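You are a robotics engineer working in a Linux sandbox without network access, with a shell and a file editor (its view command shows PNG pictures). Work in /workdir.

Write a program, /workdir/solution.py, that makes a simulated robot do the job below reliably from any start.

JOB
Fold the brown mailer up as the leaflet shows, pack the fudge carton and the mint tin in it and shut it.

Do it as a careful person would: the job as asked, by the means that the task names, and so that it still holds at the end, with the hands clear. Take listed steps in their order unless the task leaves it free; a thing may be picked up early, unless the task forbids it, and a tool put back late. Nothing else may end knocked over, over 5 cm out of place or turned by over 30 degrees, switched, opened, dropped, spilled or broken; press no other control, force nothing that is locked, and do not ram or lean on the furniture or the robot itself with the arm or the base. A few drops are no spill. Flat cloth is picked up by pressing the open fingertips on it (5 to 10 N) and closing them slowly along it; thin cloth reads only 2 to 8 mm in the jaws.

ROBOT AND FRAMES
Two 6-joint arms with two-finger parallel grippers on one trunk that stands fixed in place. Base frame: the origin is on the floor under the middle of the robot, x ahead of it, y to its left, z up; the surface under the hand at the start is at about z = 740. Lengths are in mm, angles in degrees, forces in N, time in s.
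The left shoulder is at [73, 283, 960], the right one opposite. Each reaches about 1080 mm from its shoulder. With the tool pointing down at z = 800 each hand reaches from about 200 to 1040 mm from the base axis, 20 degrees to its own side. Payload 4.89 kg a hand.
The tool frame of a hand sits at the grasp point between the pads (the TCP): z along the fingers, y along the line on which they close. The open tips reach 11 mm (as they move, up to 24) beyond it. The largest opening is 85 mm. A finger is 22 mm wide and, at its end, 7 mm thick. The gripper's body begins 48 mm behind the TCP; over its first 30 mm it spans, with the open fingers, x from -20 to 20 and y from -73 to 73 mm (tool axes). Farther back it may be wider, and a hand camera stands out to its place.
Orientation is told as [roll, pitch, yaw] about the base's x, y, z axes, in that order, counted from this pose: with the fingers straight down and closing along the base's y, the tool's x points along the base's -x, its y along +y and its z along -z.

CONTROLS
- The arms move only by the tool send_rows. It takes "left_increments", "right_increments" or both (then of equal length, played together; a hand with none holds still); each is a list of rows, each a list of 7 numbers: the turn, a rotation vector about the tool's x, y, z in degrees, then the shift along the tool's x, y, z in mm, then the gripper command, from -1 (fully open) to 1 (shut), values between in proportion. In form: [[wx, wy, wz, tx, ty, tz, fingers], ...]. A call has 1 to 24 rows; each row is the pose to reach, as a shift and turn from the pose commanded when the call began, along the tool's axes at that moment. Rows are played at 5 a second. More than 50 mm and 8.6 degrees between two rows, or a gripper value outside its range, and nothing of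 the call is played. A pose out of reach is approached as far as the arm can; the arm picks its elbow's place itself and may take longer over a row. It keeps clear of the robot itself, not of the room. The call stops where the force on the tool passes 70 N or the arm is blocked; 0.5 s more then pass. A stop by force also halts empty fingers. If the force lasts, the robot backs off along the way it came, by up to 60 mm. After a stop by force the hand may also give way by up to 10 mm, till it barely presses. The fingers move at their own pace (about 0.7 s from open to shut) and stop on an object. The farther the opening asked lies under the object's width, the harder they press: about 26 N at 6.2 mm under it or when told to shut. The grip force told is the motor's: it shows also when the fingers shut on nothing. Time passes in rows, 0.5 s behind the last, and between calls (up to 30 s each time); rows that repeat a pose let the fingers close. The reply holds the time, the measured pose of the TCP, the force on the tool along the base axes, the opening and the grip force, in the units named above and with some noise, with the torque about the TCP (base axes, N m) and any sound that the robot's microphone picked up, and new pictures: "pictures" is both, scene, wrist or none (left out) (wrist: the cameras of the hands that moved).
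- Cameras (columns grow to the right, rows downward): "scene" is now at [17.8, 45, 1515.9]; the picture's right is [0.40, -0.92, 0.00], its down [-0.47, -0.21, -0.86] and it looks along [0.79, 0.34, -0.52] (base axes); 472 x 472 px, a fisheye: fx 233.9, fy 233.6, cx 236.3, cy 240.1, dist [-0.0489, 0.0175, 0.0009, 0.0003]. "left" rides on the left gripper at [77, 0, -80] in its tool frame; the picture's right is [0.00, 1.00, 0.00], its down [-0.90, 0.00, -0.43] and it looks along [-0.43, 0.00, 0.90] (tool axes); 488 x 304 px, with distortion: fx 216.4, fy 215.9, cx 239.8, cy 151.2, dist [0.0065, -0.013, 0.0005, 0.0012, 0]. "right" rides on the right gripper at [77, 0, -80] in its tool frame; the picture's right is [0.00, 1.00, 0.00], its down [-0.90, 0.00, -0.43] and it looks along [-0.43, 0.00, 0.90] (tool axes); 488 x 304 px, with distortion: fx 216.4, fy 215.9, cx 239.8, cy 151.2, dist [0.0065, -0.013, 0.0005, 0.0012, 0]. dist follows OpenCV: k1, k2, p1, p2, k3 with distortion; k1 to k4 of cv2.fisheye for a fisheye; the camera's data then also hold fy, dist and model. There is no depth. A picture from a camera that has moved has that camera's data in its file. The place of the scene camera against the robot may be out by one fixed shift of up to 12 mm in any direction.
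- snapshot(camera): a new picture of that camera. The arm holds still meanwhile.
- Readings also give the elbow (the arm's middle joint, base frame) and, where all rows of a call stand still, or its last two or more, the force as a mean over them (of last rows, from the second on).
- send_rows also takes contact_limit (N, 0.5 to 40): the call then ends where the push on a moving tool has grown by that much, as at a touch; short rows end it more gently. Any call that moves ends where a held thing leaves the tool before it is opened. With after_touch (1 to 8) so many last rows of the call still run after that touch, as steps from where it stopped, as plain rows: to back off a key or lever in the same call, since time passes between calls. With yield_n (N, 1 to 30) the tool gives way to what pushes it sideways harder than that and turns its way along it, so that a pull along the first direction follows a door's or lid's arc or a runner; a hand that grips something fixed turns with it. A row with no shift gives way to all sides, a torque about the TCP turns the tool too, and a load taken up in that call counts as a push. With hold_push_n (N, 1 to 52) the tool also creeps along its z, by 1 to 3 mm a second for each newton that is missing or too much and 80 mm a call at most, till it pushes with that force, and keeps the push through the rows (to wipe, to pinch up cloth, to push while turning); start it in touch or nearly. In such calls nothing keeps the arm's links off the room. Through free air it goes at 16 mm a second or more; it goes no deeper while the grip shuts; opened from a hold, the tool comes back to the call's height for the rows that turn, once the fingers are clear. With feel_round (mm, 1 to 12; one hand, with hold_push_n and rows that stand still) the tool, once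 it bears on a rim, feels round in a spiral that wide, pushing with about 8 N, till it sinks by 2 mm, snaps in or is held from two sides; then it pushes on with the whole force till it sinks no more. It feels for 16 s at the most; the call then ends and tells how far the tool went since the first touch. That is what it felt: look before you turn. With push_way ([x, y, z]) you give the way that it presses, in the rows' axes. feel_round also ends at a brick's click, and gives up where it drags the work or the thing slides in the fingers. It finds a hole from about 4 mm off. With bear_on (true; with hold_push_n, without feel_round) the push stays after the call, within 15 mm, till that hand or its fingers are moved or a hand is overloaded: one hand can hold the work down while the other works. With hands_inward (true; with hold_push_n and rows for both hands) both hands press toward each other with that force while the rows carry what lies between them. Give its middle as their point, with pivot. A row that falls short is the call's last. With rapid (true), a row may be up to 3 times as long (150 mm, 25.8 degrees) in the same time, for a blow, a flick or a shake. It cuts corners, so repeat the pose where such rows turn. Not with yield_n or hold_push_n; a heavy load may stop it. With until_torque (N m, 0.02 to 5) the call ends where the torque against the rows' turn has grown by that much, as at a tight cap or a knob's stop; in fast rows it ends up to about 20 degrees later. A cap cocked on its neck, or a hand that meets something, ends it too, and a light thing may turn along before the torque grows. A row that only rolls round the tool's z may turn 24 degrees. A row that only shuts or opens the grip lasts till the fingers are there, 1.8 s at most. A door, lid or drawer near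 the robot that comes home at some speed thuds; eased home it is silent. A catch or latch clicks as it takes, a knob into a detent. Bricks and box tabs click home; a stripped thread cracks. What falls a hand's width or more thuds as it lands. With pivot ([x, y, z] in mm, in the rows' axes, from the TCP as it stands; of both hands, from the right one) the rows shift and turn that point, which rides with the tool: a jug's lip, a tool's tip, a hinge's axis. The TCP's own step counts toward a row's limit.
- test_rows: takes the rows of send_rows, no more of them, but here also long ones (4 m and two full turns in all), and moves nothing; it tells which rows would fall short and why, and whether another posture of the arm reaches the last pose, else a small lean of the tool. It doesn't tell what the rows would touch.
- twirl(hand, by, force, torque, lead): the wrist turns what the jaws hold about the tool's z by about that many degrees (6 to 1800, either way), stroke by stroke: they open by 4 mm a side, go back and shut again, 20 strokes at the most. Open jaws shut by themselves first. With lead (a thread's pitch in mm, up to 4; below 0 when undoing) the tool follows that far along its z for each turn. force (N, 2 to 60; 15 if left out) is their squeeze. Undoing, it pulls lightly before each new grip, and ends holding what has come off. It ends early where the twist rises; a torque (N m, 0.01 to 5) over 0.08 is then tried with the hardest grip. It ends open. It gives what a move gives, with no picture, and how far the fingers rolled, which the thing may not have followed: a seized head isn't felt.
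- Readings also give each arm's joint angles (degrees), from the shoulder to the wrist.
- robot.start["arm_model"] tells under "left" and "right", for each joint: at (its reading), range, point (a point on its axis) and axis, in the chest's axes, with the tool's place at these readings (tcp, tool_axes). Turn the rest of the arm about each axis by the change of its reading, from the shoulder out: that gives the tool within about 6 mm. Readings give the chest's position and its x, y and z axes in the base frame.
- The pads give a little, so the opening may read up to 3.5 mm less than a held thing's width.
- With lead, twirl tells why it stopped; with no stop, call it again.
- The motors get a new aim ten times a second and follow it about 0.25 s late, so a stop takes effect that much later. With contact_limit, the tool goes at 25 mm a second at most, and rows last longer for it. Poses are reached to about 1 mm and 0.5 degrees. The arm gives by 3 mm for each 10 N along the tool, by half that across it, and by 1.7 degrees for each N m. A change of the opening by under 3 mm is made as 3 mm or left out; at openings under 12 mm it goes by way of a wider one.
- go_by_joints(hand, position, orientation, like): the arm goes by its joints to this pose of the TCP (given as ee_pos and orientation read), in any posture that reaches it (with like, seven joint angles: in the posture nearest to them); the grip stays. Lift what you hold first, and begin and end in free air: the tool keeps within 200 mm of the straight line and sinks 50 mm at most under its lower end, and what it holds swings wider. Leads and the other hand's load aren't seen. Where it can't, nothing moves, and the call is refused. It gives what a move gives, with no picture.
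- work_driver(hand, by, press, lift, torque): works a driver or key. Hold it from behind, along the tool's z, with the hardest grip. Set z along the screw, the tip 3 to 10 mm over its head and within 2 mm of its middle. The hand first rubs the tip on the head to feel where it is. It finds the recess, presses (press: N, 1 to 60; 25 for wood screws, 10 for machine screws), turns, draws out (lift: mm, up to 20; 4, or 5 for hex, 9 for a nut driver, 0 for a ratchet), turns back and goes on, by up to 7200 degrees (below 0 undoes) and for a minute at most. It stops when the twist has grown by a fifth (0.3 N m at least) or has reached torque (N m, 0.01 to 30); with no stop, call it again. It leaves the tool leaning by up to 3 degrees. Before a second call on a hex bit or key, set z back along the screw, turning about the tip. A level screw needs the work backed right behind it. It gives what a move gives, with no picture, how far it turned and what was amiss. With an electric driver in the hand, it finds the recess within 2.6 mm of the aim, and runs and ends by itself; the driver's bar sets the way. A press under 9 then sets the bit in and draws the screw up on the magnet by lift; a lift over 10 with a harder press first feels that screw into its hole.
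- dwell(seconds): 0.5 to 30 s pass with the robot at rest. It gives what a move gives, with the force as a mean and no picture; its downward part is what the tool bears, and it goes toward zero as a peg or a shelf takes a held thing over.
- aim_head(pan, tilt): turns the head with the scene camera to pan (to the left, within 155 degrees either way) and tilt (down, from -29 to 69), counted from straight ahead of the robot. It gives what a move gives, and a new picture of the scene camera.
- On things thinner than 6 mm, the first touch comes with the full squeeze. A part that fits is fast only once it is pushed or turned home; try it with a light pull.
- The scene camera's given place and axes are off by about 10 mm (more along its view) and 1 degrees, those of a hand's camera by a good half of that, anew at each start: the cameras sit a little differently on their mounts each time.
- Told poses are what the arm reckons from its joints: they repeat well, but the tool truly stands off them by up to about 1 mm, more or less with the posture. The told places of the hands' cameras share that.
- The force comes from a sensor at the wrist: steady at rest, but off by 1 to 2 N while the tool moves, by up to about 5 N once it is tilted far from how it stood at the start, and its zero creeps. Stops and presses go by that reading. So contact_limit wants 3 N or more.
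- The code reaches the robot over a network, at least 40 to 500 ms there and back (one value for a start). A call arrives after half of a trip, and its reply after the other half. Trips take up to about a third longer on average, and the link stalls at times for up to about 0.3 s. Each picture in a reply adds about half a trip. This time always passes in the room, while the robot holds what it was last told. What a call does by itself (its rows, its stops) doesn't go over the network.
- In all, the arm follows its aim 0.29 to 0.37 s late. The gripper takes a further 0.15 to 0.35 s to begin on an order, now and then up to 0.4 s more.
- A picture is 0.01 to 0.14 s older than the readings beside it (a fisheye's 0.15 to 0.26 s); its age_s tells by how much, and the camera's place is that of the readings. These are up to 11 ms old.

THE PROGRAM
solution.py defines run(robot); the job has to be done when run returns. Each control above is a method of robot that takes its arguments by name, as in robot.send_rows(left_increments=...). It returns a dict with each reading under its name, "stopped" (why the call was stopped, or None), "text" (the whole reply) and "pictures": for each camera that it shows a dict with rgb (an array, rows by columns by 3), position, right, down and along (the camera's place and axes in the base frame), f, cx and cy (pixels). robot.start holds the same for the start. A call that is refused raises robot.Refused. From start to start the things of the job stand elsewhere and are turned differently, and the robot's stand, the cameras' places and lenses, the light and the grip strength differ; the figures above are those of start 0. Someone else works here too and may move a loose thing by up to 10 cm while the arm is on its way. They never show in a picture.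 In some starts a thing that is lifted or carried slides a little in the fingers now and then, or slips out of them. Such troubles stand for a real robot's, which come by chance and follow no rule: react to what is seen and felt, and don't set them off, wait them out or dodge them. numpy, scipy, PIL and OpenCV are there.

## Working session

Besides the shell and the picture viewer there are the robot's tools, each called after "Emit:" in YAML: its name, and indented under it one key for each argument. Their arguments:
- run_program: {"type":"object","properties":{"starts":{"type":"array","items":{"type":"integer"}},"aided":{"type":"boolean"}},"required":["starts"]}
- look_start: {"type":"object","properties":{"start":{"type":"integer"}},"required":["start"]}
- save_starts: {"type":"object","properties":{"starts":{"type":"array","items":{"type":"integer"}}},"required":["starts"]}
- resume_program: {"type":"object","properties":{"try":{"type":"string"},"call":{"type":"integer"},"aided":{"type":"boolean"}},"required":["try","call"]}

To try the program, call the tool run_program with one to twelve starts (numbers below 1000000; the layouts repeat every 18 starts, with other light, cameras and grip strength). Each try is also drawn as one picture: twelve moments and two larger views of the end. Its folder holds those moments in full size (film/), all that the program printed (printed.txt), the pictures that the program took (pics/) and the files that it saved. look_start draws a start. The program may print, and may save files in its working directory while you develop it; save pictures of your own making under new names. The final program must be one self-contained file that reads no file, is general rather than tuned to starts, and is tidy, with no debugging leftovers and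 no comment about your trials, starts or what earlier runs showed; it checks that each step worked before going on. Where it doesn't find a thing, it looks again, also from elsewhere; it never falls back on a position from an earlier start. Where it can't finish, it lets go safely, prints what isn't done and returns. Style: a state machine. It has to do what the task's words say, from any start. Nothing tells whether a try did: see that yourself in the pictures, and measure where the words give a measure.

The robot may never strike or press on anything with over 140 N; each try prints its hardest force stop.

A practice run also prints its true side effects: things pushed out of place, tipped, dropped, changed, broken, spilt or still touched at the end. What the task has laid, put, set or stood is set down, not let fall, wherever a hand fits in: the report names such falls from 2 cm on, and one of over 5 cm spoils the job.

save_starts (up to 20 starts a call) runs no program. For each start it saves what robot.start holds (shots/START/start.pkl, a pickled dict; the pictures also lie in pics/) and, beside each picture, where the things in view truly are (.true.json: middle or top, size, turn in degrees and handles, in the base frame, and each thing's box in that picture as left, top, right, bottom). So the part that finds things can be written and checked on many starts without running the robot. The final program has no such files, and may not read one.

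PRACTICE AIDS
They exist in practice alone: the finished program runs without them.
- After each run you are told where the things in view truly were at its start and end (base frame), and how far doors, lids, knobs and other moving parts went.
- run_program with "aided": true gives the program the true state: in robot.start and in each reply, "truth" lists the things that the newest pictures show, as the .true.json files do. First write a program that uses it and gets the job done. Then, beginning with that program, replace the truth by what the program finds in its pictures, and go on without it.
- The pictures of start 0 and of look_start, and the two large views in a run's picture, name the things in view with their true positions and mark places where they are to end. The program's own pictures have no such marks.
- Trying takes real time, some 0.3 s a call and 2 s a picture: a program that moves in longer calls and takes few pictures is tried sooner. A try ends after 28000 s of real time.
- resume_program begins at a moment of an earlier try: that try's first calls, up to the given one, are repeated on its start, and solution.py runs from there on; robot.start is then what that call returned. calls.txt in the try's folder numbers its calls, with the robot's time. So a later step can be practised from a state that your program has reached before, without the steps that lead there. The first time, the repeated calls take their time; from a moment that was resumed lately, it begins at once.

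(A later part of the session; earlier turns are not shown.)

```bash
cd /workdir; ls dev; wc -l dev/*.py
```

```text
cam.py
e1.py
e2.py
e3.py
e4.py
e5.py
e6.py
e7.py
e8.py
e9.py
kin.py
lib0.py
lib1.py
mk
model.py
mont.py
off.py
ops.py
ops2.py
reach.py
   31 dev/cam.py
    7 dev/e1.py
    3 dev/e2.py
    7 dev/e3.py
    3 dev/e4.py
    8 dev/e5.py
   12 dev/e6.py
    6 dev/e7.py
   14 dev/e8.py
   14 dev/e9.py
   94 dev/kin.py
   29 dev/lib0.py
   95 dev/lib1.py
   27 dev/model.py
   11 dev/mont.py
   21 dev/off.py
   79 dev/ops.py
   43 dev/ops2.py
   12 dev/reach.py
  516 total
```

```bash
cd /workdir/dev; cat lib1.py model.py
```

```text
import numpy as np, cv2, json, pickle, time
from scipy.spatial.transform import Rotation as Rot
np.set_printoptions(precision=1,suppress=True,linewidth=200)
R0=np.diag([-1.,1,-1]); HANDS=('left','right')
def rpy2R(o): return Rot.from_euler('xyz',o,degrees=True).as_matrix()@R0
def R2rpy(R): return Rot.from_matrix(R@R0.T).as_euler('xyz',degrees=True)
def unit(v): v=np.array(v,float); return v/np.linalg.norm(v)
def rot(ax,a): return Rot.from_rotvec(unit(ax)*a,degrees=True).as_matrix()
X,Y,Z=np.eye(3); FAKE=lambda b:type(b.r).__name__=='Fake'
def V(*a): return np.array(a,float)
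def sin(a): return np.sin(np.radians(a))
def cos(a): return np.cos(np.radians(a))
def ori(cam,lean=0,to=0):
    """camera side at azimuth cam; wrist leaning by lean toward azimuth to (box frame)"""
    return rot([-sin(to),cos(to),0],lean)@rot(Z,cam-180)@R0
def tipz(g):
    gap=85*(1-g)/2
    return np.sqrt(57.15**2-(gap/2-4.9)**2)-43.0+9.8
class Bot:
    def __init__(s,robot):
        s.r=robot; s.last=robot.start; s.n=0
        s.cmd={h:s.meas(h) for h in HANDS}
        s.g={h:float(np.clip(1-2*s.last[h+'_finger_gap']/85,-1,1)) for h in HANDS}
        for h in HANDS:
            if s.g[h]>0.9: s.g[h]=1
        s.ang={}; s.frame(0,0,0); s.f0={h:np.zeros(3) for h in HANDS}
    def meas(s,h): return np.array(s.last[h+'_ee_pos'],float),rpy2R(s.last[h+'_orientation'])
    def frame(s,x,y,yaw,z=740,m=1): s.o=V(x,y,z); s.yaw=yaw; s.mirror(m)
    def mirror(s,m): s.m=m; s.B=rot(Z,s.yaw)@np.diag([m,1.,1]); s.M=np.diag([1.,m,1])
    def shift(s,dx,dy): s.o=s.o+s.B@V(dx,dy,0)
    def tip(s,h,cmd=False):
        p,R=s.cmd[h] if cmd else s.meas(h)
        return s.B.T@(p+R[:,2]*tipz(s.g[h])-s.o)
    def R(s,h): return s.B.T@s.cmd[h][1]@s.M
    def F(s,h): return s.B.T@(np.array(s.last[h+'_contact_force'])-s.f0[h])
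    def zero(s,h): s.f0[h]=np.array(s.last[h+'_contact_force'])
    def go(s,left=None,right=None,v=40,w=8,pic=None,log=None,**kw):
        """waypoints (tip, R, g) in the box frame"""
        W={h:x for h,x in(('left',left),('right',right)) if x is not None}
        for h in W:
            if isinstance(W[h],tuple): W[h]=[W[h]]
        m=max(len(x) for x in W.values())
        cur={h:(s.tip(h,True),s.R(h),s.g[h]) for h in W}; D={h:[] for h in W}
        for i in range(m):
            nx={}; n=1
            for h in W:
                wp=list(W[h][min(i,len(W[h])-1)])+[None,None]
                p=cur[h][0] if wp[0] is None else np.array(wp[0],float); R=cur[h][1] if wp[1] is None else wp[1]; g=cur[h][2] if wp[2] is None else wp[2]
                rv=Rot.from_matrix(cur[h][1].T@R).as_rotvec(degrees=True); nx[h]=(p,R,g,rv)
                n=max(n,int(np.ceil(max(np.linalg.norm(p-cur[h][0])/v,np.linalg.norm(rv)/w)-1e-6)))
            for h in W:
                p,R,g,rv=nx[h]
                for k in range(1,n+1):
                    t=k/n; Q=s.B@cur[h][1]@Rot.from_rotvec(rv*t,degrees=True).as_matrix()@s.M; gg=cur[h][2]+(g-cur[h][2])*t
                    D[h].append((s.o+s.B@(cur[h][0]+(p-cur[h][0])*t)-Q[:,2]*tipz(gg),Q,gg))
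                cur[h]=(p,R,g)
        N=len(next(iter(D.values())))
        i=0
        while i<N:
            a=dict(kw)
            for h in D:
                pa,Rb=s.cmd[h]
                a[h+'_increments']=[[float(x) for x in list(Rot.from_matrix(Rb.T@Q).as_rotvec(degrees=True))+list(Rb.T@(q-pa))+[g]] for q,Q,g in D[h][i:i+24]]
            if pic and i+24>=N: a['pictures']=pic
            s.last=s.r.send_rows(**a); s.n+=1; st=s.last['stopped']
            for h in D:
                q,Q,g=D[h][i:i+24][-1]; s.cmd[h]=(q,Q); s.g[h]=g
            if st or 'contact_limit' in kw and FAKE(s) or 'hold_push_n' in kw or 'yield_n' in kw:
                for h in D: s.cmd[h]=s.meas(h)
            if st and 'left the tool' in st:
                print('   (',st,')'); i+=int(st.split('row ')[1].split()[0]); continue
            if st: break
            i+=24
        extra=[l for l in s.last['text'].split('\n') if not l.startswith(('time','left_','right_','chest','head','stopped')) and 'joints allow' not in l]
        if (log or s.last['stopped'] and 'contact_limit' not in kw or extra and not s.last['stopped']) and not FAKE(s): s.log(log or '',list(D),extra)
        return s.last
    def do(s,h,P,**k): return s.go(**{h:P},**k)
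    def log(s,tag,hs=HANDS,extra=''):
        print(f"[{s.n}] {tag}",*[f"{h[0].upper()} tip{s.tip(h)} cmd{s.tip(h,True)} F{s.F(h)} gap {s.last[h+'_finger_gap']}" for h in hs],(s.last['stopped'] or '')[:70],[e[:90] for e in extra if not e.startswith('stopped')] or '')
    def truth(s,tag='',cam='scene',T=None):
        if FAKE(s): print('  step',tag,s.n); return {}
        if T is None:
            r=s.r.snapshot(camera=cam); s.n+=1; T=r.get('truth',[])
        if isinstance(T,dict): T=T.get('things',T)
        D={t['name'].replace('brown mailer ',''):t for t in T}; s.T=D
        ab=lambda n:''.join(x[0] for x in n.split()).upper()
        m=D.get('brown mailer')
        print('  TRUTH',tag,(s.B.T@(V(*m['centre'])-s.o),round(float(m['yaw']-s.yaw+180)%360-180,1),m['tilt']) if m else None,' '.join(f"{ab(n)}={t['now']:.0f}" for n,t in sorted(D.items()) if 'now' in t))
        return D
    def true_frame(s,T):
        if isinstance(T,dict): T=T.get('things',T)
        D={t['name']:t for t in T}; m=D['brown mailer']; yaw=m['yaw']
        if 'brown mailer tuck flap' in D and abs(D['brown mailer tuck flap']['centre'][2]-741)<3:
            d=V(*D['brown mailer tuck flap']['centre'])-m['centre']; yaw=np.degrees(np.arctan2(d[1],d[0]))-90
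        s.frame(m['centre'][0],m['centre'][1],yaw); print('frame',m['centre'],yaw)
def mirrored(P): return [(-x,y) for x,y in P]
def panels():
    """name: (parent, point on the crease, direction away from it, outline of the flat blank)"""
    M={'floor':(None,(0,0),(0,1),[(-88.2,-54),(88.2,-54),(88.2,54),(-88.2,54)]),
       'FW':('floor',(0,-54),(0,-1),[(-84.9,-54),(84.9,-54),(84.9,-112),(-84.9,-112)]),
       'BW':('floor',(0,54),(0,1),[(-84.9,54),(84.9,54),(84.9,113),(-84.9,113)]),
       'L':('BW',(0,113),(0,1),[(-77,113),(77,113),(77,217.6),(-77,217.6)]),
       'TF':('L',(0,217.6),(0,1),[(-73,217.6),(73,217.6),(73,255),(58,270.5),(-58,270.5),(-73,255)])}
    for n,s in(('R',1),('L',-1)):
        f=lambda P:[(s*x,y) for x,y in P]
        M[n+'FE']=('FW',(s*84.9,0),(s,0),f([(84.9,-56.5),(134,-56.5),(134,-97),(109,-112),(84.9,-112)]))
        M[n+'BE']=('BW',(s*84.9,0),(s,0),f([(84.9,56.5),(134,56.5),(134,97),(109,112),(84.9,112)]))
        M[n+'OW']=('floor',(s*88.2,0),(s,0),f([(88.2,-55.5),(147.3,-55.5),(147.3,55.5),(88.2,55.5)]))
        M[n+'WT']=(n+'OW',(s*147.3,0),(s,0),f([(147.3,-52),(154,-52),(154,52),(147.3,52)]))
        M[n+'IW']=(n+'WT',(s*154,0),(s,0),f([(154,-51),(212,-49),(212,49),(154,51)]))
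        M[n+'LW']=('L',(s*77,0),(s,0),f([(77,116),(105,133),(128,159),(128,197),(113,212),(77,212)]))
    return M
PANELS=panels()
def placed(ang):
    """name: (R, t) that take flat points (z = 0 in the middle of the card) to the box frame"""
    T={}
    for n,(par,h,u,_) in PANELS.items():
        if par is None: T[n]=(np.eye(3),V(0,0,1.4)); continue
        if par not in T or ang.get(n,0) is None: continue
        Q=rot(np.cross(V(*u,0),Z),ang.get(n,0)); h=V(*h,0); R,t=T[par]
        T[n]=(R@Q,R@(h-Q@h)+t)
    return T
```

```bash
cd /workdir/dev; cat ops.py ops2.py
```

```text
def low(R):
    """how far the lowest corner of the shut fingertips lies under the tip's middle"""
    return 6.5*abs(R[2,0])+4.5*(np.hypot(R[2,0],R[2,2])-abs(R[2,2]))+6.6*abs(R[2,1])
def hold(b,h,x,y,R,force=32,via=90):
    z=2.8+low(R)
    b.do(h,[([x,y,via],R,1),([x,y,z+8],)])
    b.zero(h)
    b.do(h,[([x,y,z],),([x,y,z-force/2.3],)],v=5,log='hold')
def unhold(b,h,z=90):
    p=b.tip(h,True); b.do(h,[([p[0],p[1],15],),([p[0],p[1],z],)],v=25)
def edge_lift(b,h,at,out,L,to,cam,push=9,via=60):
    """at: point of the free edge; out: azimuth pointing away from the hinge"""
    u=V(cos(out),sin(out),0); at=V(*at,0); R=ori(cam)
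    b.do(h,[(at+u*13+Z*via,R,1),(at+u*13+Z*4,)]); b.zero(h)
    b.do(h,[(at+u*13-Z*.5,),(None,),(at+u*(6.7-push)-Z*.5,),(None,)],v=4,log='push')
    e=b.tip(h)-u*6.7; e[2]=0; d=4.5
    if FAKE(b): e=at
    H=e-u*L
    b.do(h,[(H+(u*cos(a)+Z*sin(a))*(L-d)+u*6.7,) for a in np.linspace(0,to,int(to/4)+1)[1:]]+[(None,)],v=6,log='lifted')
    p=b.tip(h,True)
    b.do(h,[(p+u*10+Z*4,),(p+u*(L*(1-cos(to))+25),)],v=12)
    return (e-at)@u
def nose(R,n):
    """offset from the tip's middle to the corner that bears on a face with outward normal n"""
    a=-(R.T@n); r=np.hypot(a[0],a[2])
    return R@V(6.5*np.tanh(a[0]*8)+4.5*a[0]/r,6.6*np.tanh(a[1]*8),-4.5+4.5*a[2]/r)
def on_panel(H,u,a,r,R):
    """tip pose that bears on the outer face of a panel (hinge point H, flat direction u) at angle a, r from the hinge"""
    d=u*cos(a)+Z*sin(a); n=u*sin(a)-Z*cos(a)
    return (H+d*r+n*1.4-nose(R,n),R)
def G(gap): return 1-2*gap/85
def D(u,a): return u*cos(a)+Z*sin(a)
def pinch_pose(H,out,a,r,cam=0,dz=0):
    return (H+D(V(cos(out),sin(out),0),a)*r+Z*dz,ori(cam,90-a,out))
def front_wall(b,F,K,C,over=145):
    b.do(F,([30,-160,120],ori(0),1))
    hold(b,K,30,30,ori(0,15,90))
    s=edge_lift(b,F,(30,-112),-90,58,50,0); b.shift(0,-s); b.truth('lift')
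    H=V(30,-54,1.4); p,R=pinch_pose(H,-90,45,28)
    b.do(F,[(p+V(0,-55,30),R,G(32)),(p+V(0,-50,0),)])
    b.do(F,[(p,),(None,)],v=8,log='scoop'); b.truth('scoop')
    b.do(F,[(None,None,1),(None,),(None,)],log='pinch'); b.truth('pinch')
    unhold(b,K); b.do(K,([30,520,200],ori(0)))
    for A in((60,90),(105,120),(132,over),(120,100,80)):
        b.do(F,[pinch_pose(H,-90,a,28,dz=-1.5) for a in A]+[(None,)],w=6,log='turn %d'%A[-1]); b.truth()
    b.frame(*C,m=b.m); b.do(F,[pinch_pose(H,-90,80,28),(None,)],v=25)
    b.do(F,[(None,None,G(30)),(None,),(None,),pinch_pose(H,-90,80,110)]); b.truth('rest'); b.ang['FW']=82
def lid_pose(x,bw,lid,r,cam=0):
    return pinch_pose(V(x,54,1.4)+D(Y,bw)*59,90,bw+lid,r,cam)
def flap_pose(x,bw,lid,tf,r,cam=0):
    return pinch_pose(V(x,54,1.4)+D(Y,bw)*59+D(Y,bw+lid)*104.6,90,bw+lid+tf,r,cam)
def back_wall(b,K,F,A,over=135,first=True):
    if first:
        b.do(K,([30,320,120],ori(0),1))
        hold(b,F,30,5,ori(-90,30,-90))
        s=edge_lift(b,K,(30,270.5),90,53,50,0); b.shift(0,s); b.truth('flap')
    p,R=flap_pose(30,0,0,40,30)
    b.do(K,[(p+V(0,50,30),R,G(30)),(p+V(0,45,0),)])
    b.do(K,[(p,),(None,)],v=8,log='scoop')
    b.do(K,[(None,None,1),(None,),(None,)]); b.truth('pinched')
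    b.do(K,[flap_pose(30,*a,30) for a in((8,6,24),(16,12,8),(24,18,-12))]+[(None,)],v=12,log='raised'); b.truth()
    b.do(K,[flap_pose(30,22,13,0,30),(None,None,G(13)),(None,),(None,)]); b.truth('fork')
    b.do(K,[lid_pose(15,22,13,105),(None,)],v=6,log='deep'); b.truth()
    b.do(K,[lid_pose(0,22,13,87),(None,)],v=6,log='deep'); b.truth()
    b.do(K,[(None,None,1),(None,),(None,)],log='pinch'); b.truth()
    b.do(K,[lid_pose(0,a,l,88) for a,l in((32,6),(45,0),(60,0))]+[(None,)],w=5,v=20,log='60'); b.truth()
    b.do(K,[lid_pose(0,a,0,88) for a in(75,90,103)]+[(None,)],w=5,v=20,log='103'); b.truth()
    b.do(K,[lid_pose(0,a,0,88) for a in(90,78)]+[(None,)],w=5,v=20,log='78'); b.truth()
    unhold(b,F); b.do(F,([0,-400,200],ori(0)))
    b.frame(*A,-90+90*(1-b.m),m=b.m)
    b.do(K,[lid_pose(0,78,0,88),(None,)],w=5,v=20,log='in A'); b.truth()
    hold(b,F,-140,0,ori(-90,35,180),40)
    for A in((90,),(105,120),(over,),(120,105,90,80)):
        b.do(K,[lid_pose(0,a,0,88) for a in A]+[(None,)],w=5,v=20,log='turn %d'%A[-1]); b.truth()
    b.do(K,[(None,None,G(30)),(None,),(None,),lid_pose(0,80,0,175)]); b.truth('rest'); b.ang['BW']=75
    unhold(b,F)
def retrue(b):
    if FAKE(b): return
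    m=b.truth('frame')['brown mailer']; b.frame(m['centre'][0],m['centre'][1],m['yaw'],m=b.m)
def ear_pose(sy,wall,e,R,r=35,up=18):
    u=V(0,sy,0); w=wall+0.33*(8.4+0.42*e)*cos(e)*up/r*(e>0)
    d=D(u,w); n=D(u,w+90); along=X*cos(e)+n*sin(e); out=X*sin(e)-n*cos(e)
    return (V(84.9,54*sy,1.4)+d*up+along*r+out*1.4-nose(R,out),R)
def ear(b,h,sy,wall,over=155):
    R=ori(-90,45,0); p,_=ear_pose(sy,wall,-12,R,38)
    b.do(h,[(p+V(45,0,60),R,1),(p+V(30,0,5),),(p,)],v=25)
    b.do(h,[ear_pose(sy,wall,e,R,r) for e,r in((0,38),(20,38),(40,38),(60,38),(80,36),(100,32),(120,32),(135,34),(over,36))]+[(None,)],v=10,log='ear'); b.truth()
    b.do(h,[ear_pose(sy,wall,e,R,r) for e,r in((135,34),(120,32),(100,32),(80,36),(60,38))]+[([150,sy*10,70],)],v=15); b.truth('rest')
def chain(a,t,r):
    """point on the outer face of the inner wall and that face's normal"""
    n=D(X,a+t-90)
    return V(88.2,0,1.4)+D(X,a)*59.1+D(X,a+t/2)*6.7+D(X,a+t)*r+n*1.4,n
def inner_tip(p,lean,gap,side):
    """pose that puts an edge of the inner finger's end at p (side 1: its back, 0: its pad)"""
    R=ori(-90,lean,0)
    return (p+D(X,-lean)*(gap/2+6.6*side),R,G(gap))
def side_wall(b,h):
    R=ori(-90)
    b.do(h,[([225,0,60],R,1),([225,0,4],)]); b.zero(h)
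    b.do(h,[([223,0,-1.5],),(None,),(None,)],v=4,log='down')
    b.do(h,[([212+6.7-9,0,-1.5],),(None,)],v=4,log='push')
    b.do(h,[(V(151,0,0)+D(X,a)*(61-4.5)+X*6.7,) for a in np.linspace(0,50,13)[1:]]+[(None,)],v=6,log='lifted'); b.truth()
    for P in(((8,55,55,0,0,1),(20,60,52,0,0,1)),((32,62,50,5,0,1),(45,65,48,10,0,1)),((58,68,48,15,0,1),(70,70,48,20,0,1)),((80,74,48,20,0,1),(90,78,48,20,0,1))):
        b.do(h,[inner_tip(chain(a,t,r)[0],l,g,s) for a,t,r,l,g,s in P]+[(None,)],v=6,log=str(P[-1])); b.truth()
    b.do(h,[inner_tip(chain(90,78,48)[0],20,g,1) for g in(9,18,27,36,45,54,54,54,54)],v=6,log='open'); b.truth()
    for t,l in((95,17),(115,12),(135,8),(155,4),(170,0),(180,0)):
        p=chain(90,t,45)[0]; g=(90.5-p[0])/cos(l)
        b.do(h,[inner_tip(p,l,g,0),(None,),(None,)],v=6,log=str(t)); b.truth()
    b.do(h,[(None,None,G(5)),(None,),(None,),(None,)],log='squeeze'); b.truth()
    b.do(h,[(None,None,G(25)),(None,),(None,),(None,),(b.tip(h,True)+Z*80,)],log='off'); b.truth()
def outer_tip(x,z,lean,gap):
    """pose that puts the end of the outer finger's pad at x, z"""
    return (V(x,0,z)-D(X,-lean)*gap/2,ori(-90,lean,0),G(gap))
def roll(b,h):
    b.do(h,[outer_tip(190,100,55,85),outer_tip(150,32,55,85)])
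    b.do(h,[outer_tip(88.2+50*cos(a)+1.4*sin(a),1.4+50*sin(a),55,85) for a in(40,52,64,76,84,90)]+[(None,)],v=8,log='upright',pic='wrist'); b.truth()
    b.do(h,[outer_tip(89.6,51,55,g) for g in(75,65,58,58,58)],log='narrow'); b.truth()
    for P in(((51,45,58),(51,35,57)),((51,25,55),(48,15,52)),((40,10,50),(33,6,46)),((27,3,39),(22,0,30)),((18,0,20),)):
        b.do(h,[outer_tip(89.6,*p) for p in P]+[(None,),(None,)],v=5,w=4,log=str(P[-1]),pic='wrist'); b.truth()
    b.do(h,[outer_tip(89.6,17,0,13),(None,),(None,),(None,)],log='13',pic='wrist'); b.truth()
    b.do(h,[outer_tip(89.6,17,0,9.5)[:2]+(G(3),),(None,),(None,),(None,)],log='squeeze',pic='wrist'); b.truth()
    b.do(h,[(None,None,G(25)),(None,),(None,),(None,),(b.tip(h,True)+Z*80,)],log='off',pic='wrist'); b.truth()
```

```bash
cd /workdir/dev; for f in e1 e3 e5 e7 e8 e9; do echo "## $f"; cat $f.py; done; cat off.py kin.py cam.py mont.py; ls ../runs
```

```text
## e1
def run(robot):
    b=Bot(robot)
    if FAKE(b): b.frame(685,101,167.6)
    else: b.true_frame(robot.start['truth'])
    robot.aim_head(pan=3,tilt=50)
    front_wall(b,'left','right',(660,-120,180)); retrue(b)
    back_wall(b,'right','left',(610,-80))
## e3
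def run(robot):
    b=Bot(robot); b.frame(605,-78,-90); retrue(b); b.ang=dict(FW=74,BW=63)
    b.do('right',[([0,60,300],ori(0)),([200,0,250],ori(-90,20,0),1)])
    hold(b,'left',-35,-5,ori(180,25,180))
    b.ang['RFE']=None; ear(b,'right',-1,74); b.ang['RFE']=82
    b.ang['RBE']=None; ear(b,'right',1,63); b.ang['RBE']=82
    side_wall(b,'right')
## e5
def run(robot):
    b=Bot(robot); b.frame(605,-78,-90); retrue(b); h='right'; b.ang=dict(FW=66,BW=53)
    R=ori(0,12,0)
    b.do(h,[([160,0,100],None,1),([235,0,60],R,1),([235,0,3.5],),(None,)]); b.zero(h)
    b.do(h,[([216,0,3.5],),(None,)],v=5,log='touch'); b.truth()
    for P in([(213,10),(208,19),(201,28)],[(192,37),(182,44)],[(168,52),(150,62)],[(130,70),(110,76)],[(90,79),(72,79)],[(58,76),(48,72)]):
        b.do(h,[([x,0,z],) for x,z in P]+[(None,),(None,)],v=5,log='p'); b.truth()
    b.do(h,(None,),pic='both')
## e7
def run(robot):
    b=Bot(robot); b.frame(605,-78,-90); retrue(b); h='right'
    if FAKE(b): b.do(h,([85,0,101],ori(-90),1))
    b.ang=dict(FW=66,BW=53)
    b.do(h,[([85,0,140],),([170,0,150],ori(-90,30,0),-1)])
    roll(b,h)
## e8
def run(robot):
    b=Bot(robot); b.frame(660,-120,180); retrue(b); F,K='left','right'
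    if FAKE(b): b.do(F,([30,-73,110],ori(0),1)); b.do(K,([30,500,200],ori(0),1))
    R=ori(-90,8,-90); H=V(25,-54,1.4)
    b.do(F,[([25,-100,110],R,1),on_panel(H,-Y,60,48,R)])
    hold(b,K,25,44,ori(90,33,90))
    P=lambda a:on_panel(H,-Y,a,48,R)
    for over,wait,n in((142,0,3),(155,0,1),(165,0,1),(165,20,1),(172,0,1),(179,0,1),(179,0,3)):
        for i in range(n):
            b.do(F,[P(a) for a in(80,100,120,135,(135+over)/2,over)]+[(None,),(None,)],v=14,log='over %d'%over if i==n-1 else None)
            if wait: robot.dwell(seconds=wait)
            if i==n-1: b.truth()
            b.do(F,[P(a) for a in(135,120,100,80,66)],v=14)
        b.truth('rest')
## e9
def run(robot):
    b=Bot(robot); b.frame(685,101,167.6); retrue(b); F='left'; H=V(30,-54,1.4)
    P=lambda a,dz=-1:pinch_pose(H,-90,a,29,dz=dz)
    back=60
    for over,wait,n in((120,0,1),(120,0,1),(120,0,1),(120,0,3),(120,10,1),(120,30,1),(135,0,1),(135,0,1),(135,0,3),(135,15,1)):
        for i in range(n):
            b.do(F,[P(a) for a in(90,105,over)]+[(None,)])
            if wait: robot.dwell(seconds=wait)
            if i==n-1: t=b.truth('',T=robot.snapshot(camera='left')['truth']) if 0 else robot.snapshot(camera='scene')['truth']; m=[x['now'] for x in t if x['name'].endswith('front wall')]
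            else: b.do(F,[P(a) for a in(105,90,back+5)])
        b.do(F,[P(a) for a in(105,90,back+8)]+[(None,None,G(45)),(None,),(None,),(None,)])
        r=[x['now'] for x in robot.snapshot(camera='scene')['truth'] if x['name'].endswith('front wall')]
        print(over,wait,n,m,r); back=r[0]
        b.do(F,[(None,None,1),(None,),(None,)])
import sys,pickle,kin,numpy as np,cv2
from scipy.spatial import cKDTree
s=int(sys.argv[1]) if len(sys.argv)>1 else 0
G={}; exec(open('/workdir/solution.py').read(),G)
PT={}
for n,(_,_,_,P) in G['PANELS'].items():
    P=np.array(P,np.float32); g=np.stack(np.meshgrid(*[np.linspace(P[:,i].min(),P[:,i].max(),int(np.ptp(P[:,i])/4)+2) for i in(0,1)]),-1).reshape(-1,2)
    PT[n]=np.c_[g,np.zeros(len(g))][[cv2.pointPolygonTest(P,(float(x),float(y)),True)>-.1 for x,y in g]]
bots=[]; init=G['Bot'].__init__
def ini(b,r): init(b,r); bots.append(b)
G['Bot'].__init__=ini
def obst(p,l,S):
    b=bots[0]; T=G['placed'](b.ang); T={n:T[n] for n in T if abs(T[n][0][2,2]-1)>.01 or T[n][1][2]>3}
    if not T: return []
    Q=np.vstack([PT[n]@R.T+t for n,(R,t) in T.items()])@b.B.T+b.o; N=np.concatenate([[n]*len(PT[n]) for n in T])
    m=(l!='pad')&(l!='back'); d,i=cKDTree(Q).query(p[m]); k=d.argmin()
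    return [(d[k]+6,f'{l[m][k]}-{N[i[k]]}+6')]
f=kin.Fake(pickle.load(open(f'/workdir/shots/{s}/start.pkl','rb')),obst); G['run'](f); print('worst',f.worst,'t',round(f.t),{h:q.round() for h,q in f.q.items()})
if len(sys.argv)>2:
    for n,P,g,q in f.trace:
        if int(sys.argv[2])<=n<=int(sys.argv[3]): print(n,*[f"{h[0]} {P[h][0].round()} {q[h].round()}" for h in P])
import numpy as np,pickle
from scipy.spatial.transform import Rotation as Rot
from scipy.spatial import cKDTree
S0=pickle.load(open('/workdir/shots/0/start.pkl','rb')); AM=S0['arm_model']; CH=np.array([0,0,960.])
J=[0,1,3,4,5,6]
def fk(h,q):
    m=AM[h]; R=np.eye(3); t=np.zeros(3); P=[];A=[]
    for j in range(7):
        p=np.array(m['point'][j]); a=np.array(m['axis'][j]); P.append(R@p+t+CH);A.append(R@a)
        if j==2: continue
        Q=Rot.from_rotvec(a/np.linalg.norm(a)*(q[j]-m['at'][j]),degrees=True).as_matrix()
        t=R@(p-Q@p)+t; R=R@Q
    return R@np.array(m['tcp'])+t+CH,R@np.array(m['tool_axes']).T,np.array(P),np.array(A)
def ik(h,q,p,R):
    q=np.array(q,float)
    for _ in range(30):
        t,Q,P,A=fk(h,q); e=np.r_[p-t,300*Rot.from_matrix(R@Q.T).as_rotvec()]
        if np.abs(e).max()<.2: break
        Jm=np.array([np.r_[np.cross(A[j],t-P[j]),300*A[j]] for j in J]).T
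        d=np.degrees(np.linalg.solve(Jm.T@Jm+20*np.eye(6),Jm.T@e)); q[J]+=d*min(1,15/np.abs(d).max())
    return q,np.abs(e).max()
def boxpts(x,y,d,st=5):
    g=[np.linspace(a,b,max(2,int(abs(b-a)/st)+1)) for a,b in(x,y,d)]
    G=np.stack(np.meshgrid(*g,indexing='ij'),-1); m=np.ones(G.shape[:3],bool); m[1:-1,1:-1,1:-1]=0
    return G[m]
def tipz(gap): return np.sqrt(57.15**2-(gap/2-4.9)**2)-43.0+9.8
_c={}
def handpts(gap):
    """points in the tool frame (origin TCP), and labels"""
    k=round(gap)
    if k in _c: return _c[k]
    w=k/2; tz=tipz(k); L=[]
    def add(n,P,z0): P=P.copy(); P[:,2]=z0-P[:,2]; L.append((n,P))
    for s in(1,-1):
        P=boxpts((-11,11),(s*w,s*(w+6.6)),(0,37),3); c=(np.abs(P[:,0])>10)&(P[:,2]<1); P[c,0]*=.88;P[c,2]=1.3; add('pad',P,tz)
        add('back',boxpts((-7.5,7.5),(s*(w+6.6),s*(w+13.3)),(7,42),4),tz)
        f=k/85; a=np.array([w+26,tz-51]); b=np.array([55+7*f,23.7-88-24*f]); c=np.array([w+7.7,tz-44.5]); d=np.array([12.7,23.7-101.5])
        for p,q,hx,r,n in((a,b,13.5,6,'link'),(c,d,18,6,'knuckle'),(a,c,13.5,6,'link')):
            P=np.array([[x,s*(u[0]+r*np.cos(t)),u[1]+r*np.sin(t)] for u in np.linspace(p,q,10) for x in(-hx,0,hx) for t in np.arange(6)*np.pi/3]); L.append((n,P))
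    add('palm',boxpts((-15,15),(-22,22),(88,125),7),23.7); add('palm',boxpts((-19,19),(-44,44),(105,125),8),23.7)
    add('body',np.array([[39*np.cos(t),39*np.sin(t),d] for t in np.arange(24)*np.pi/12 for d in range(122,311,10)],float),23.7)
    add('cam',boxpts((62,97),(-16,16),(102,140),8),23.7); add('cam',boxpts((39,62),(-6,6),(125,150),8),23.7); add('box',boxpts((-58,-37),(-20,20),(108,150),8),23.7)
    _c[k]=(np.vstack([p for n,p in L]),np.concatenate([[n]*len(p) for n,p in L])); return _c[k]
def armspheres(h,q):
    t,R,P,A=fk(h,q); S=[]
    def seg(a,b,r):
        for u in np.linspace(a,b,max(2,int(np.linalg.norm(b-a)/20))): S.append(np.r_[u,r])
    seg(P[6]-R[:,2]*100,P[5],42); seg(P[5]-A[5]*np.sign((P[6]-P[5])@A[5])*20,P[4],44); d=(P[4]-P[5])/np.linalg.norm(P[4]-P[5])
    seg(P[4],P[4]+d*20,44); seg(P[4],P[3],45); seg(P[3],P[3]-d*130,62); seg(P[3]-d*131,P[1],60)
    return np.array(S)
class Fake:
    """kinematic stand-in for the robot: reports clearances and joint limits"""
    class Refused(Exception): pass
    def __init__(s,start,obst=None):
        s.start=start; s.q={h:np.array(start[h+'_joint angles'],float) for h in('left','right')}; s.obst=obst
        R0=np.diag([-1.,1,-1]); s.R0=R0
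        s.P={h:(np.array(start[h+'_ee_pos'],float),Rot.from_euler('xyz',start[h+'_orientation'],degrees=True).as_matrix()@R0) for h in s.q}
        s.gap={h:start[h+'_finger_gap'] for h in s.q}; s.n=0; s.trace=[]; s.t=0; s.say=True; s.worst=(1e9,)
    def reply(s):
        r={'stopped':None,'text':'','pictures':{},'truth':[],'time':s.t}
        for h in s.q:
            r[h+'_ee_pos']=s.P[h][0].tolist(); r[h+'_orientation']=Rot.from_matrix(s.P[h][1]@s.R0.T).as_euler('xyz',degrees=True).tolist()
            r[h+'_contact_force']=[0,0,0]; r[h+'_finger_gap']=s.gap[h]; r[h+'_joint angles']=s.q[h].tolist(); r[h+'_grasp_force']=0
        return r
    def snapshot(s,**k): return s.reply()
    aim_head=dwell=snapshot
    def pts(s,h): P,l=handpts(s.gap[h]); return P@s.P[h][1].T+s.P[h][0],l
    def check(s):
        (a,la),(b,lb)=s.pts('left'),s.pts('right'); A,B=armspheres('left',s.q['left']),armspheres('right',s.q['right'])
        d,i=cKDTree(a).query(b); k=d.argmin(); c=[(d[k],f'{la[i[k]]}-{lb[k]}')]
        c.append(((cKDTree(a).query(B[:,:3])[0]-B[:,3]).min(),'Lhand-Rarm')); c.append(((cKDTree(b).query(A[:,:3])[0]-A[:,3]).min(),'Rhand-Larm'))
        c.append(((np.linalg.norm(A[:,None,:3]-B[None,:,:3],axis=2)-A[:,None,3]-B[None,:,3]).min(),'arm-arm'))
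        for n,p,l,S in(('L',a,la,A),('R',b,lb,B)):
            m=(l!='pad')&(l!='back'); k=p[m,2].argmin(); c.append((p[m,2][k]-740+10,f'{n}{l[m][k]}-table+10')); c.append(((S[:,2]-S[:,3]).min()-740,n+'arm-table'))
            if s.obst: c+= [(d,n+t) for d,t in s.obst(p,l,S)]
        return min(c)
    def send_rows(s,left_increments=None,right_increments=None,contact_limit=None,**k):
        W={h:np.array(x) for h,x in(('left',left_increments),('right',right_increments)) if x is not None}
        s.n+=1; P0=dict(s.P); worst=(1e9,''); msg=set(); N=len(next(iter(W.values()))); assert N<=24; s.t+=N*.2+.9
        for i in range(N):
            for h,x in W.items():
                p,R=P0[h][0]+P0[h][1]@x[i,3:6],P0[h][1]@Rot.from_rotvec(x[i,:3],degrees=True).as_matrix()
                assert np.linalg.norm(p-s.P[h][0])<=50 and np.degrees(Rot.from_matrix(R@s.P[h][1].T).magnitude())<=8.6,'row too long'
                s.P[h]=(p,R); s.gap[h]=85*(1-x[i,6])/2; s.q[h],e=ik(h,s.q[h],p,R)
                if e>1: msg.add(h+' unreachable')
                for j in J:
                    lo,hi=AM[h]['range'][j]
                    if not lo+4<s.q[h][j]<hi-4: msg.add(f'{h} j{j} limit')
                if not 14<abs(s.q[h][5])<166: msg.add(h+' near singular')
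            worst=min(worst,s.check()); s.trace.append((s.n,dict(s.P),dict(s.gap),{h:s.q[h].copy() for h in s.q}))
            if contact_limit and min(s.pts(h)[0][:,2].min() for h in W)<743.5: break
        s.worst=min(s.worst,worst+(s.n,))
        if s.say and(worst[0]<15 or msg): print(f'   CHECK call {s.n}: {worst[0]:.0f} {worst[1]}',*msg)
        return s.reply()
import json,numpy as np,cv2
def load(p):
    d=json.load(open(p+'.json')); d['rgb']=cv2.imread(p+'.png')[:,:,::-1]
    for k in('position','right','down','along','dist'): d[k]=np.array(d[k],float)
    return d
def project(c,P):
    P=np.asarray(P,float); d=P-c['position']
    x,y,z=d@c['right'],d@c['down'],d@c['along']
    k=c['dist']
    if c['model']=='fisheye':
        r=np.hypot(x,y)+1e-9; t=np.arctan2(r,z); td=t*(1+k[0]*t**2+k[1]*t**4+k[2]*t**6+k[3]*t**8)
        u,v=x/r*td,y/r*td
    else:
        z=np.maximum(z,1e-3); a,b=np.clip(x/z,-2,2),np.clip(y/z,-2,2); r2=a*a+b*b; f=1+k[0]*r2+k[1]*r2**2
        u=a*f+2*k[2]*a*b+k[3]*(r2+2*a*a); v=b*f+k[2]*(r2+2*b*b)+2*k[3]*a*b
    return np.stack([u*c['f']+c['cx'],v*c['fy']+c['cy']],-1)
def ray(c,uv):
    uv=np.asarray(uv,float).reshape(-1,1,2); K=np.array([[c['f'],0,c['cx']],[0,c['fy'],c['cy']],[0,0,1]])
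    n=(cv2.fisheye.undistortPoints(uv,K,c['dist']) if c['model']=='fisheye' else cv2.undistortPoints(uv,K,c['dist'])).reshape(-1,2)
    d=n[:,:1]*c['right']+n[:,1:]*c['down']+c['along']; return d/np.linalg.norm(d,axis=1,keepdims=True)
def onz(c,uv,z):
    d=ray(c,uv); return c['position']+d*((z-c['position'][2])/d[:,2:])
def tri(cs,uvs):
    A=np.zeros((3,3));b=np.zeros(3)
    for c,uv in zip(cs,uvs):
        d=ray(c,uv)[0];M=np.eye(3)-np.outer(d,d);A+=M;b+=M@c['position']
    return np.linalg.solve(A,b)
def rect(c,o,ex,ey,w,h,s):
    X,Y=np.meshgrid(np.arange(int(w*s))/s,np.arange(int(h*s))/s)
    uv=project(c,np.array(o)+X[...,None]*np.array(ex)+Y[...,None]*np.array(ey)).astype(np.float32)
    return cv2.remap(np.ascontiguousarray(c['rgb']),uv[...,0],uv[...,1],cv2.INTER_CUBIC)
import sys,cv2,numpy as np
out=sys.argv[1]; cols=int(sys.argv[2]); sc=float(sys.argv[3]); fs=sys.argv[4:]
ims=[cv2.imread(f) for f in fs]
ims=[cv2.resize(i,None,fx=sc,fy=sc,interpolation=cv2.INTER_CUBIC if sc>1 else cv2.INTER_AREA) for i in ims]
h=max(i.shape[0] for i in ims); w=max(i.shape[1] for i in ims)
rows=(len(ims)+cols-1)//cols
W=np.zeros((h*rows,w*cols,3),np.uint8)
for k,i in enumerate(ims):
    y,x=h*(k//cols),w*(k%cols); W[y:y+i.shape[0],x:x+i.shape[1]]=i
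    cv2.putText(W,fs[k].split('/')[-1][:-4],(x+3,y+14),0,0.45,(0,255,255),1)
cv2.imwrite(out,W)
002_start0
003_start0
004_start7
005_start7
006_start7
007_start7
008_start7
009_start7
010_start7
011_start9
012_start0
013_start0
014_start0
015_start0
016_start0
017_start0
018_start0
019_start0
020_start0
021_start0
022_start0
```

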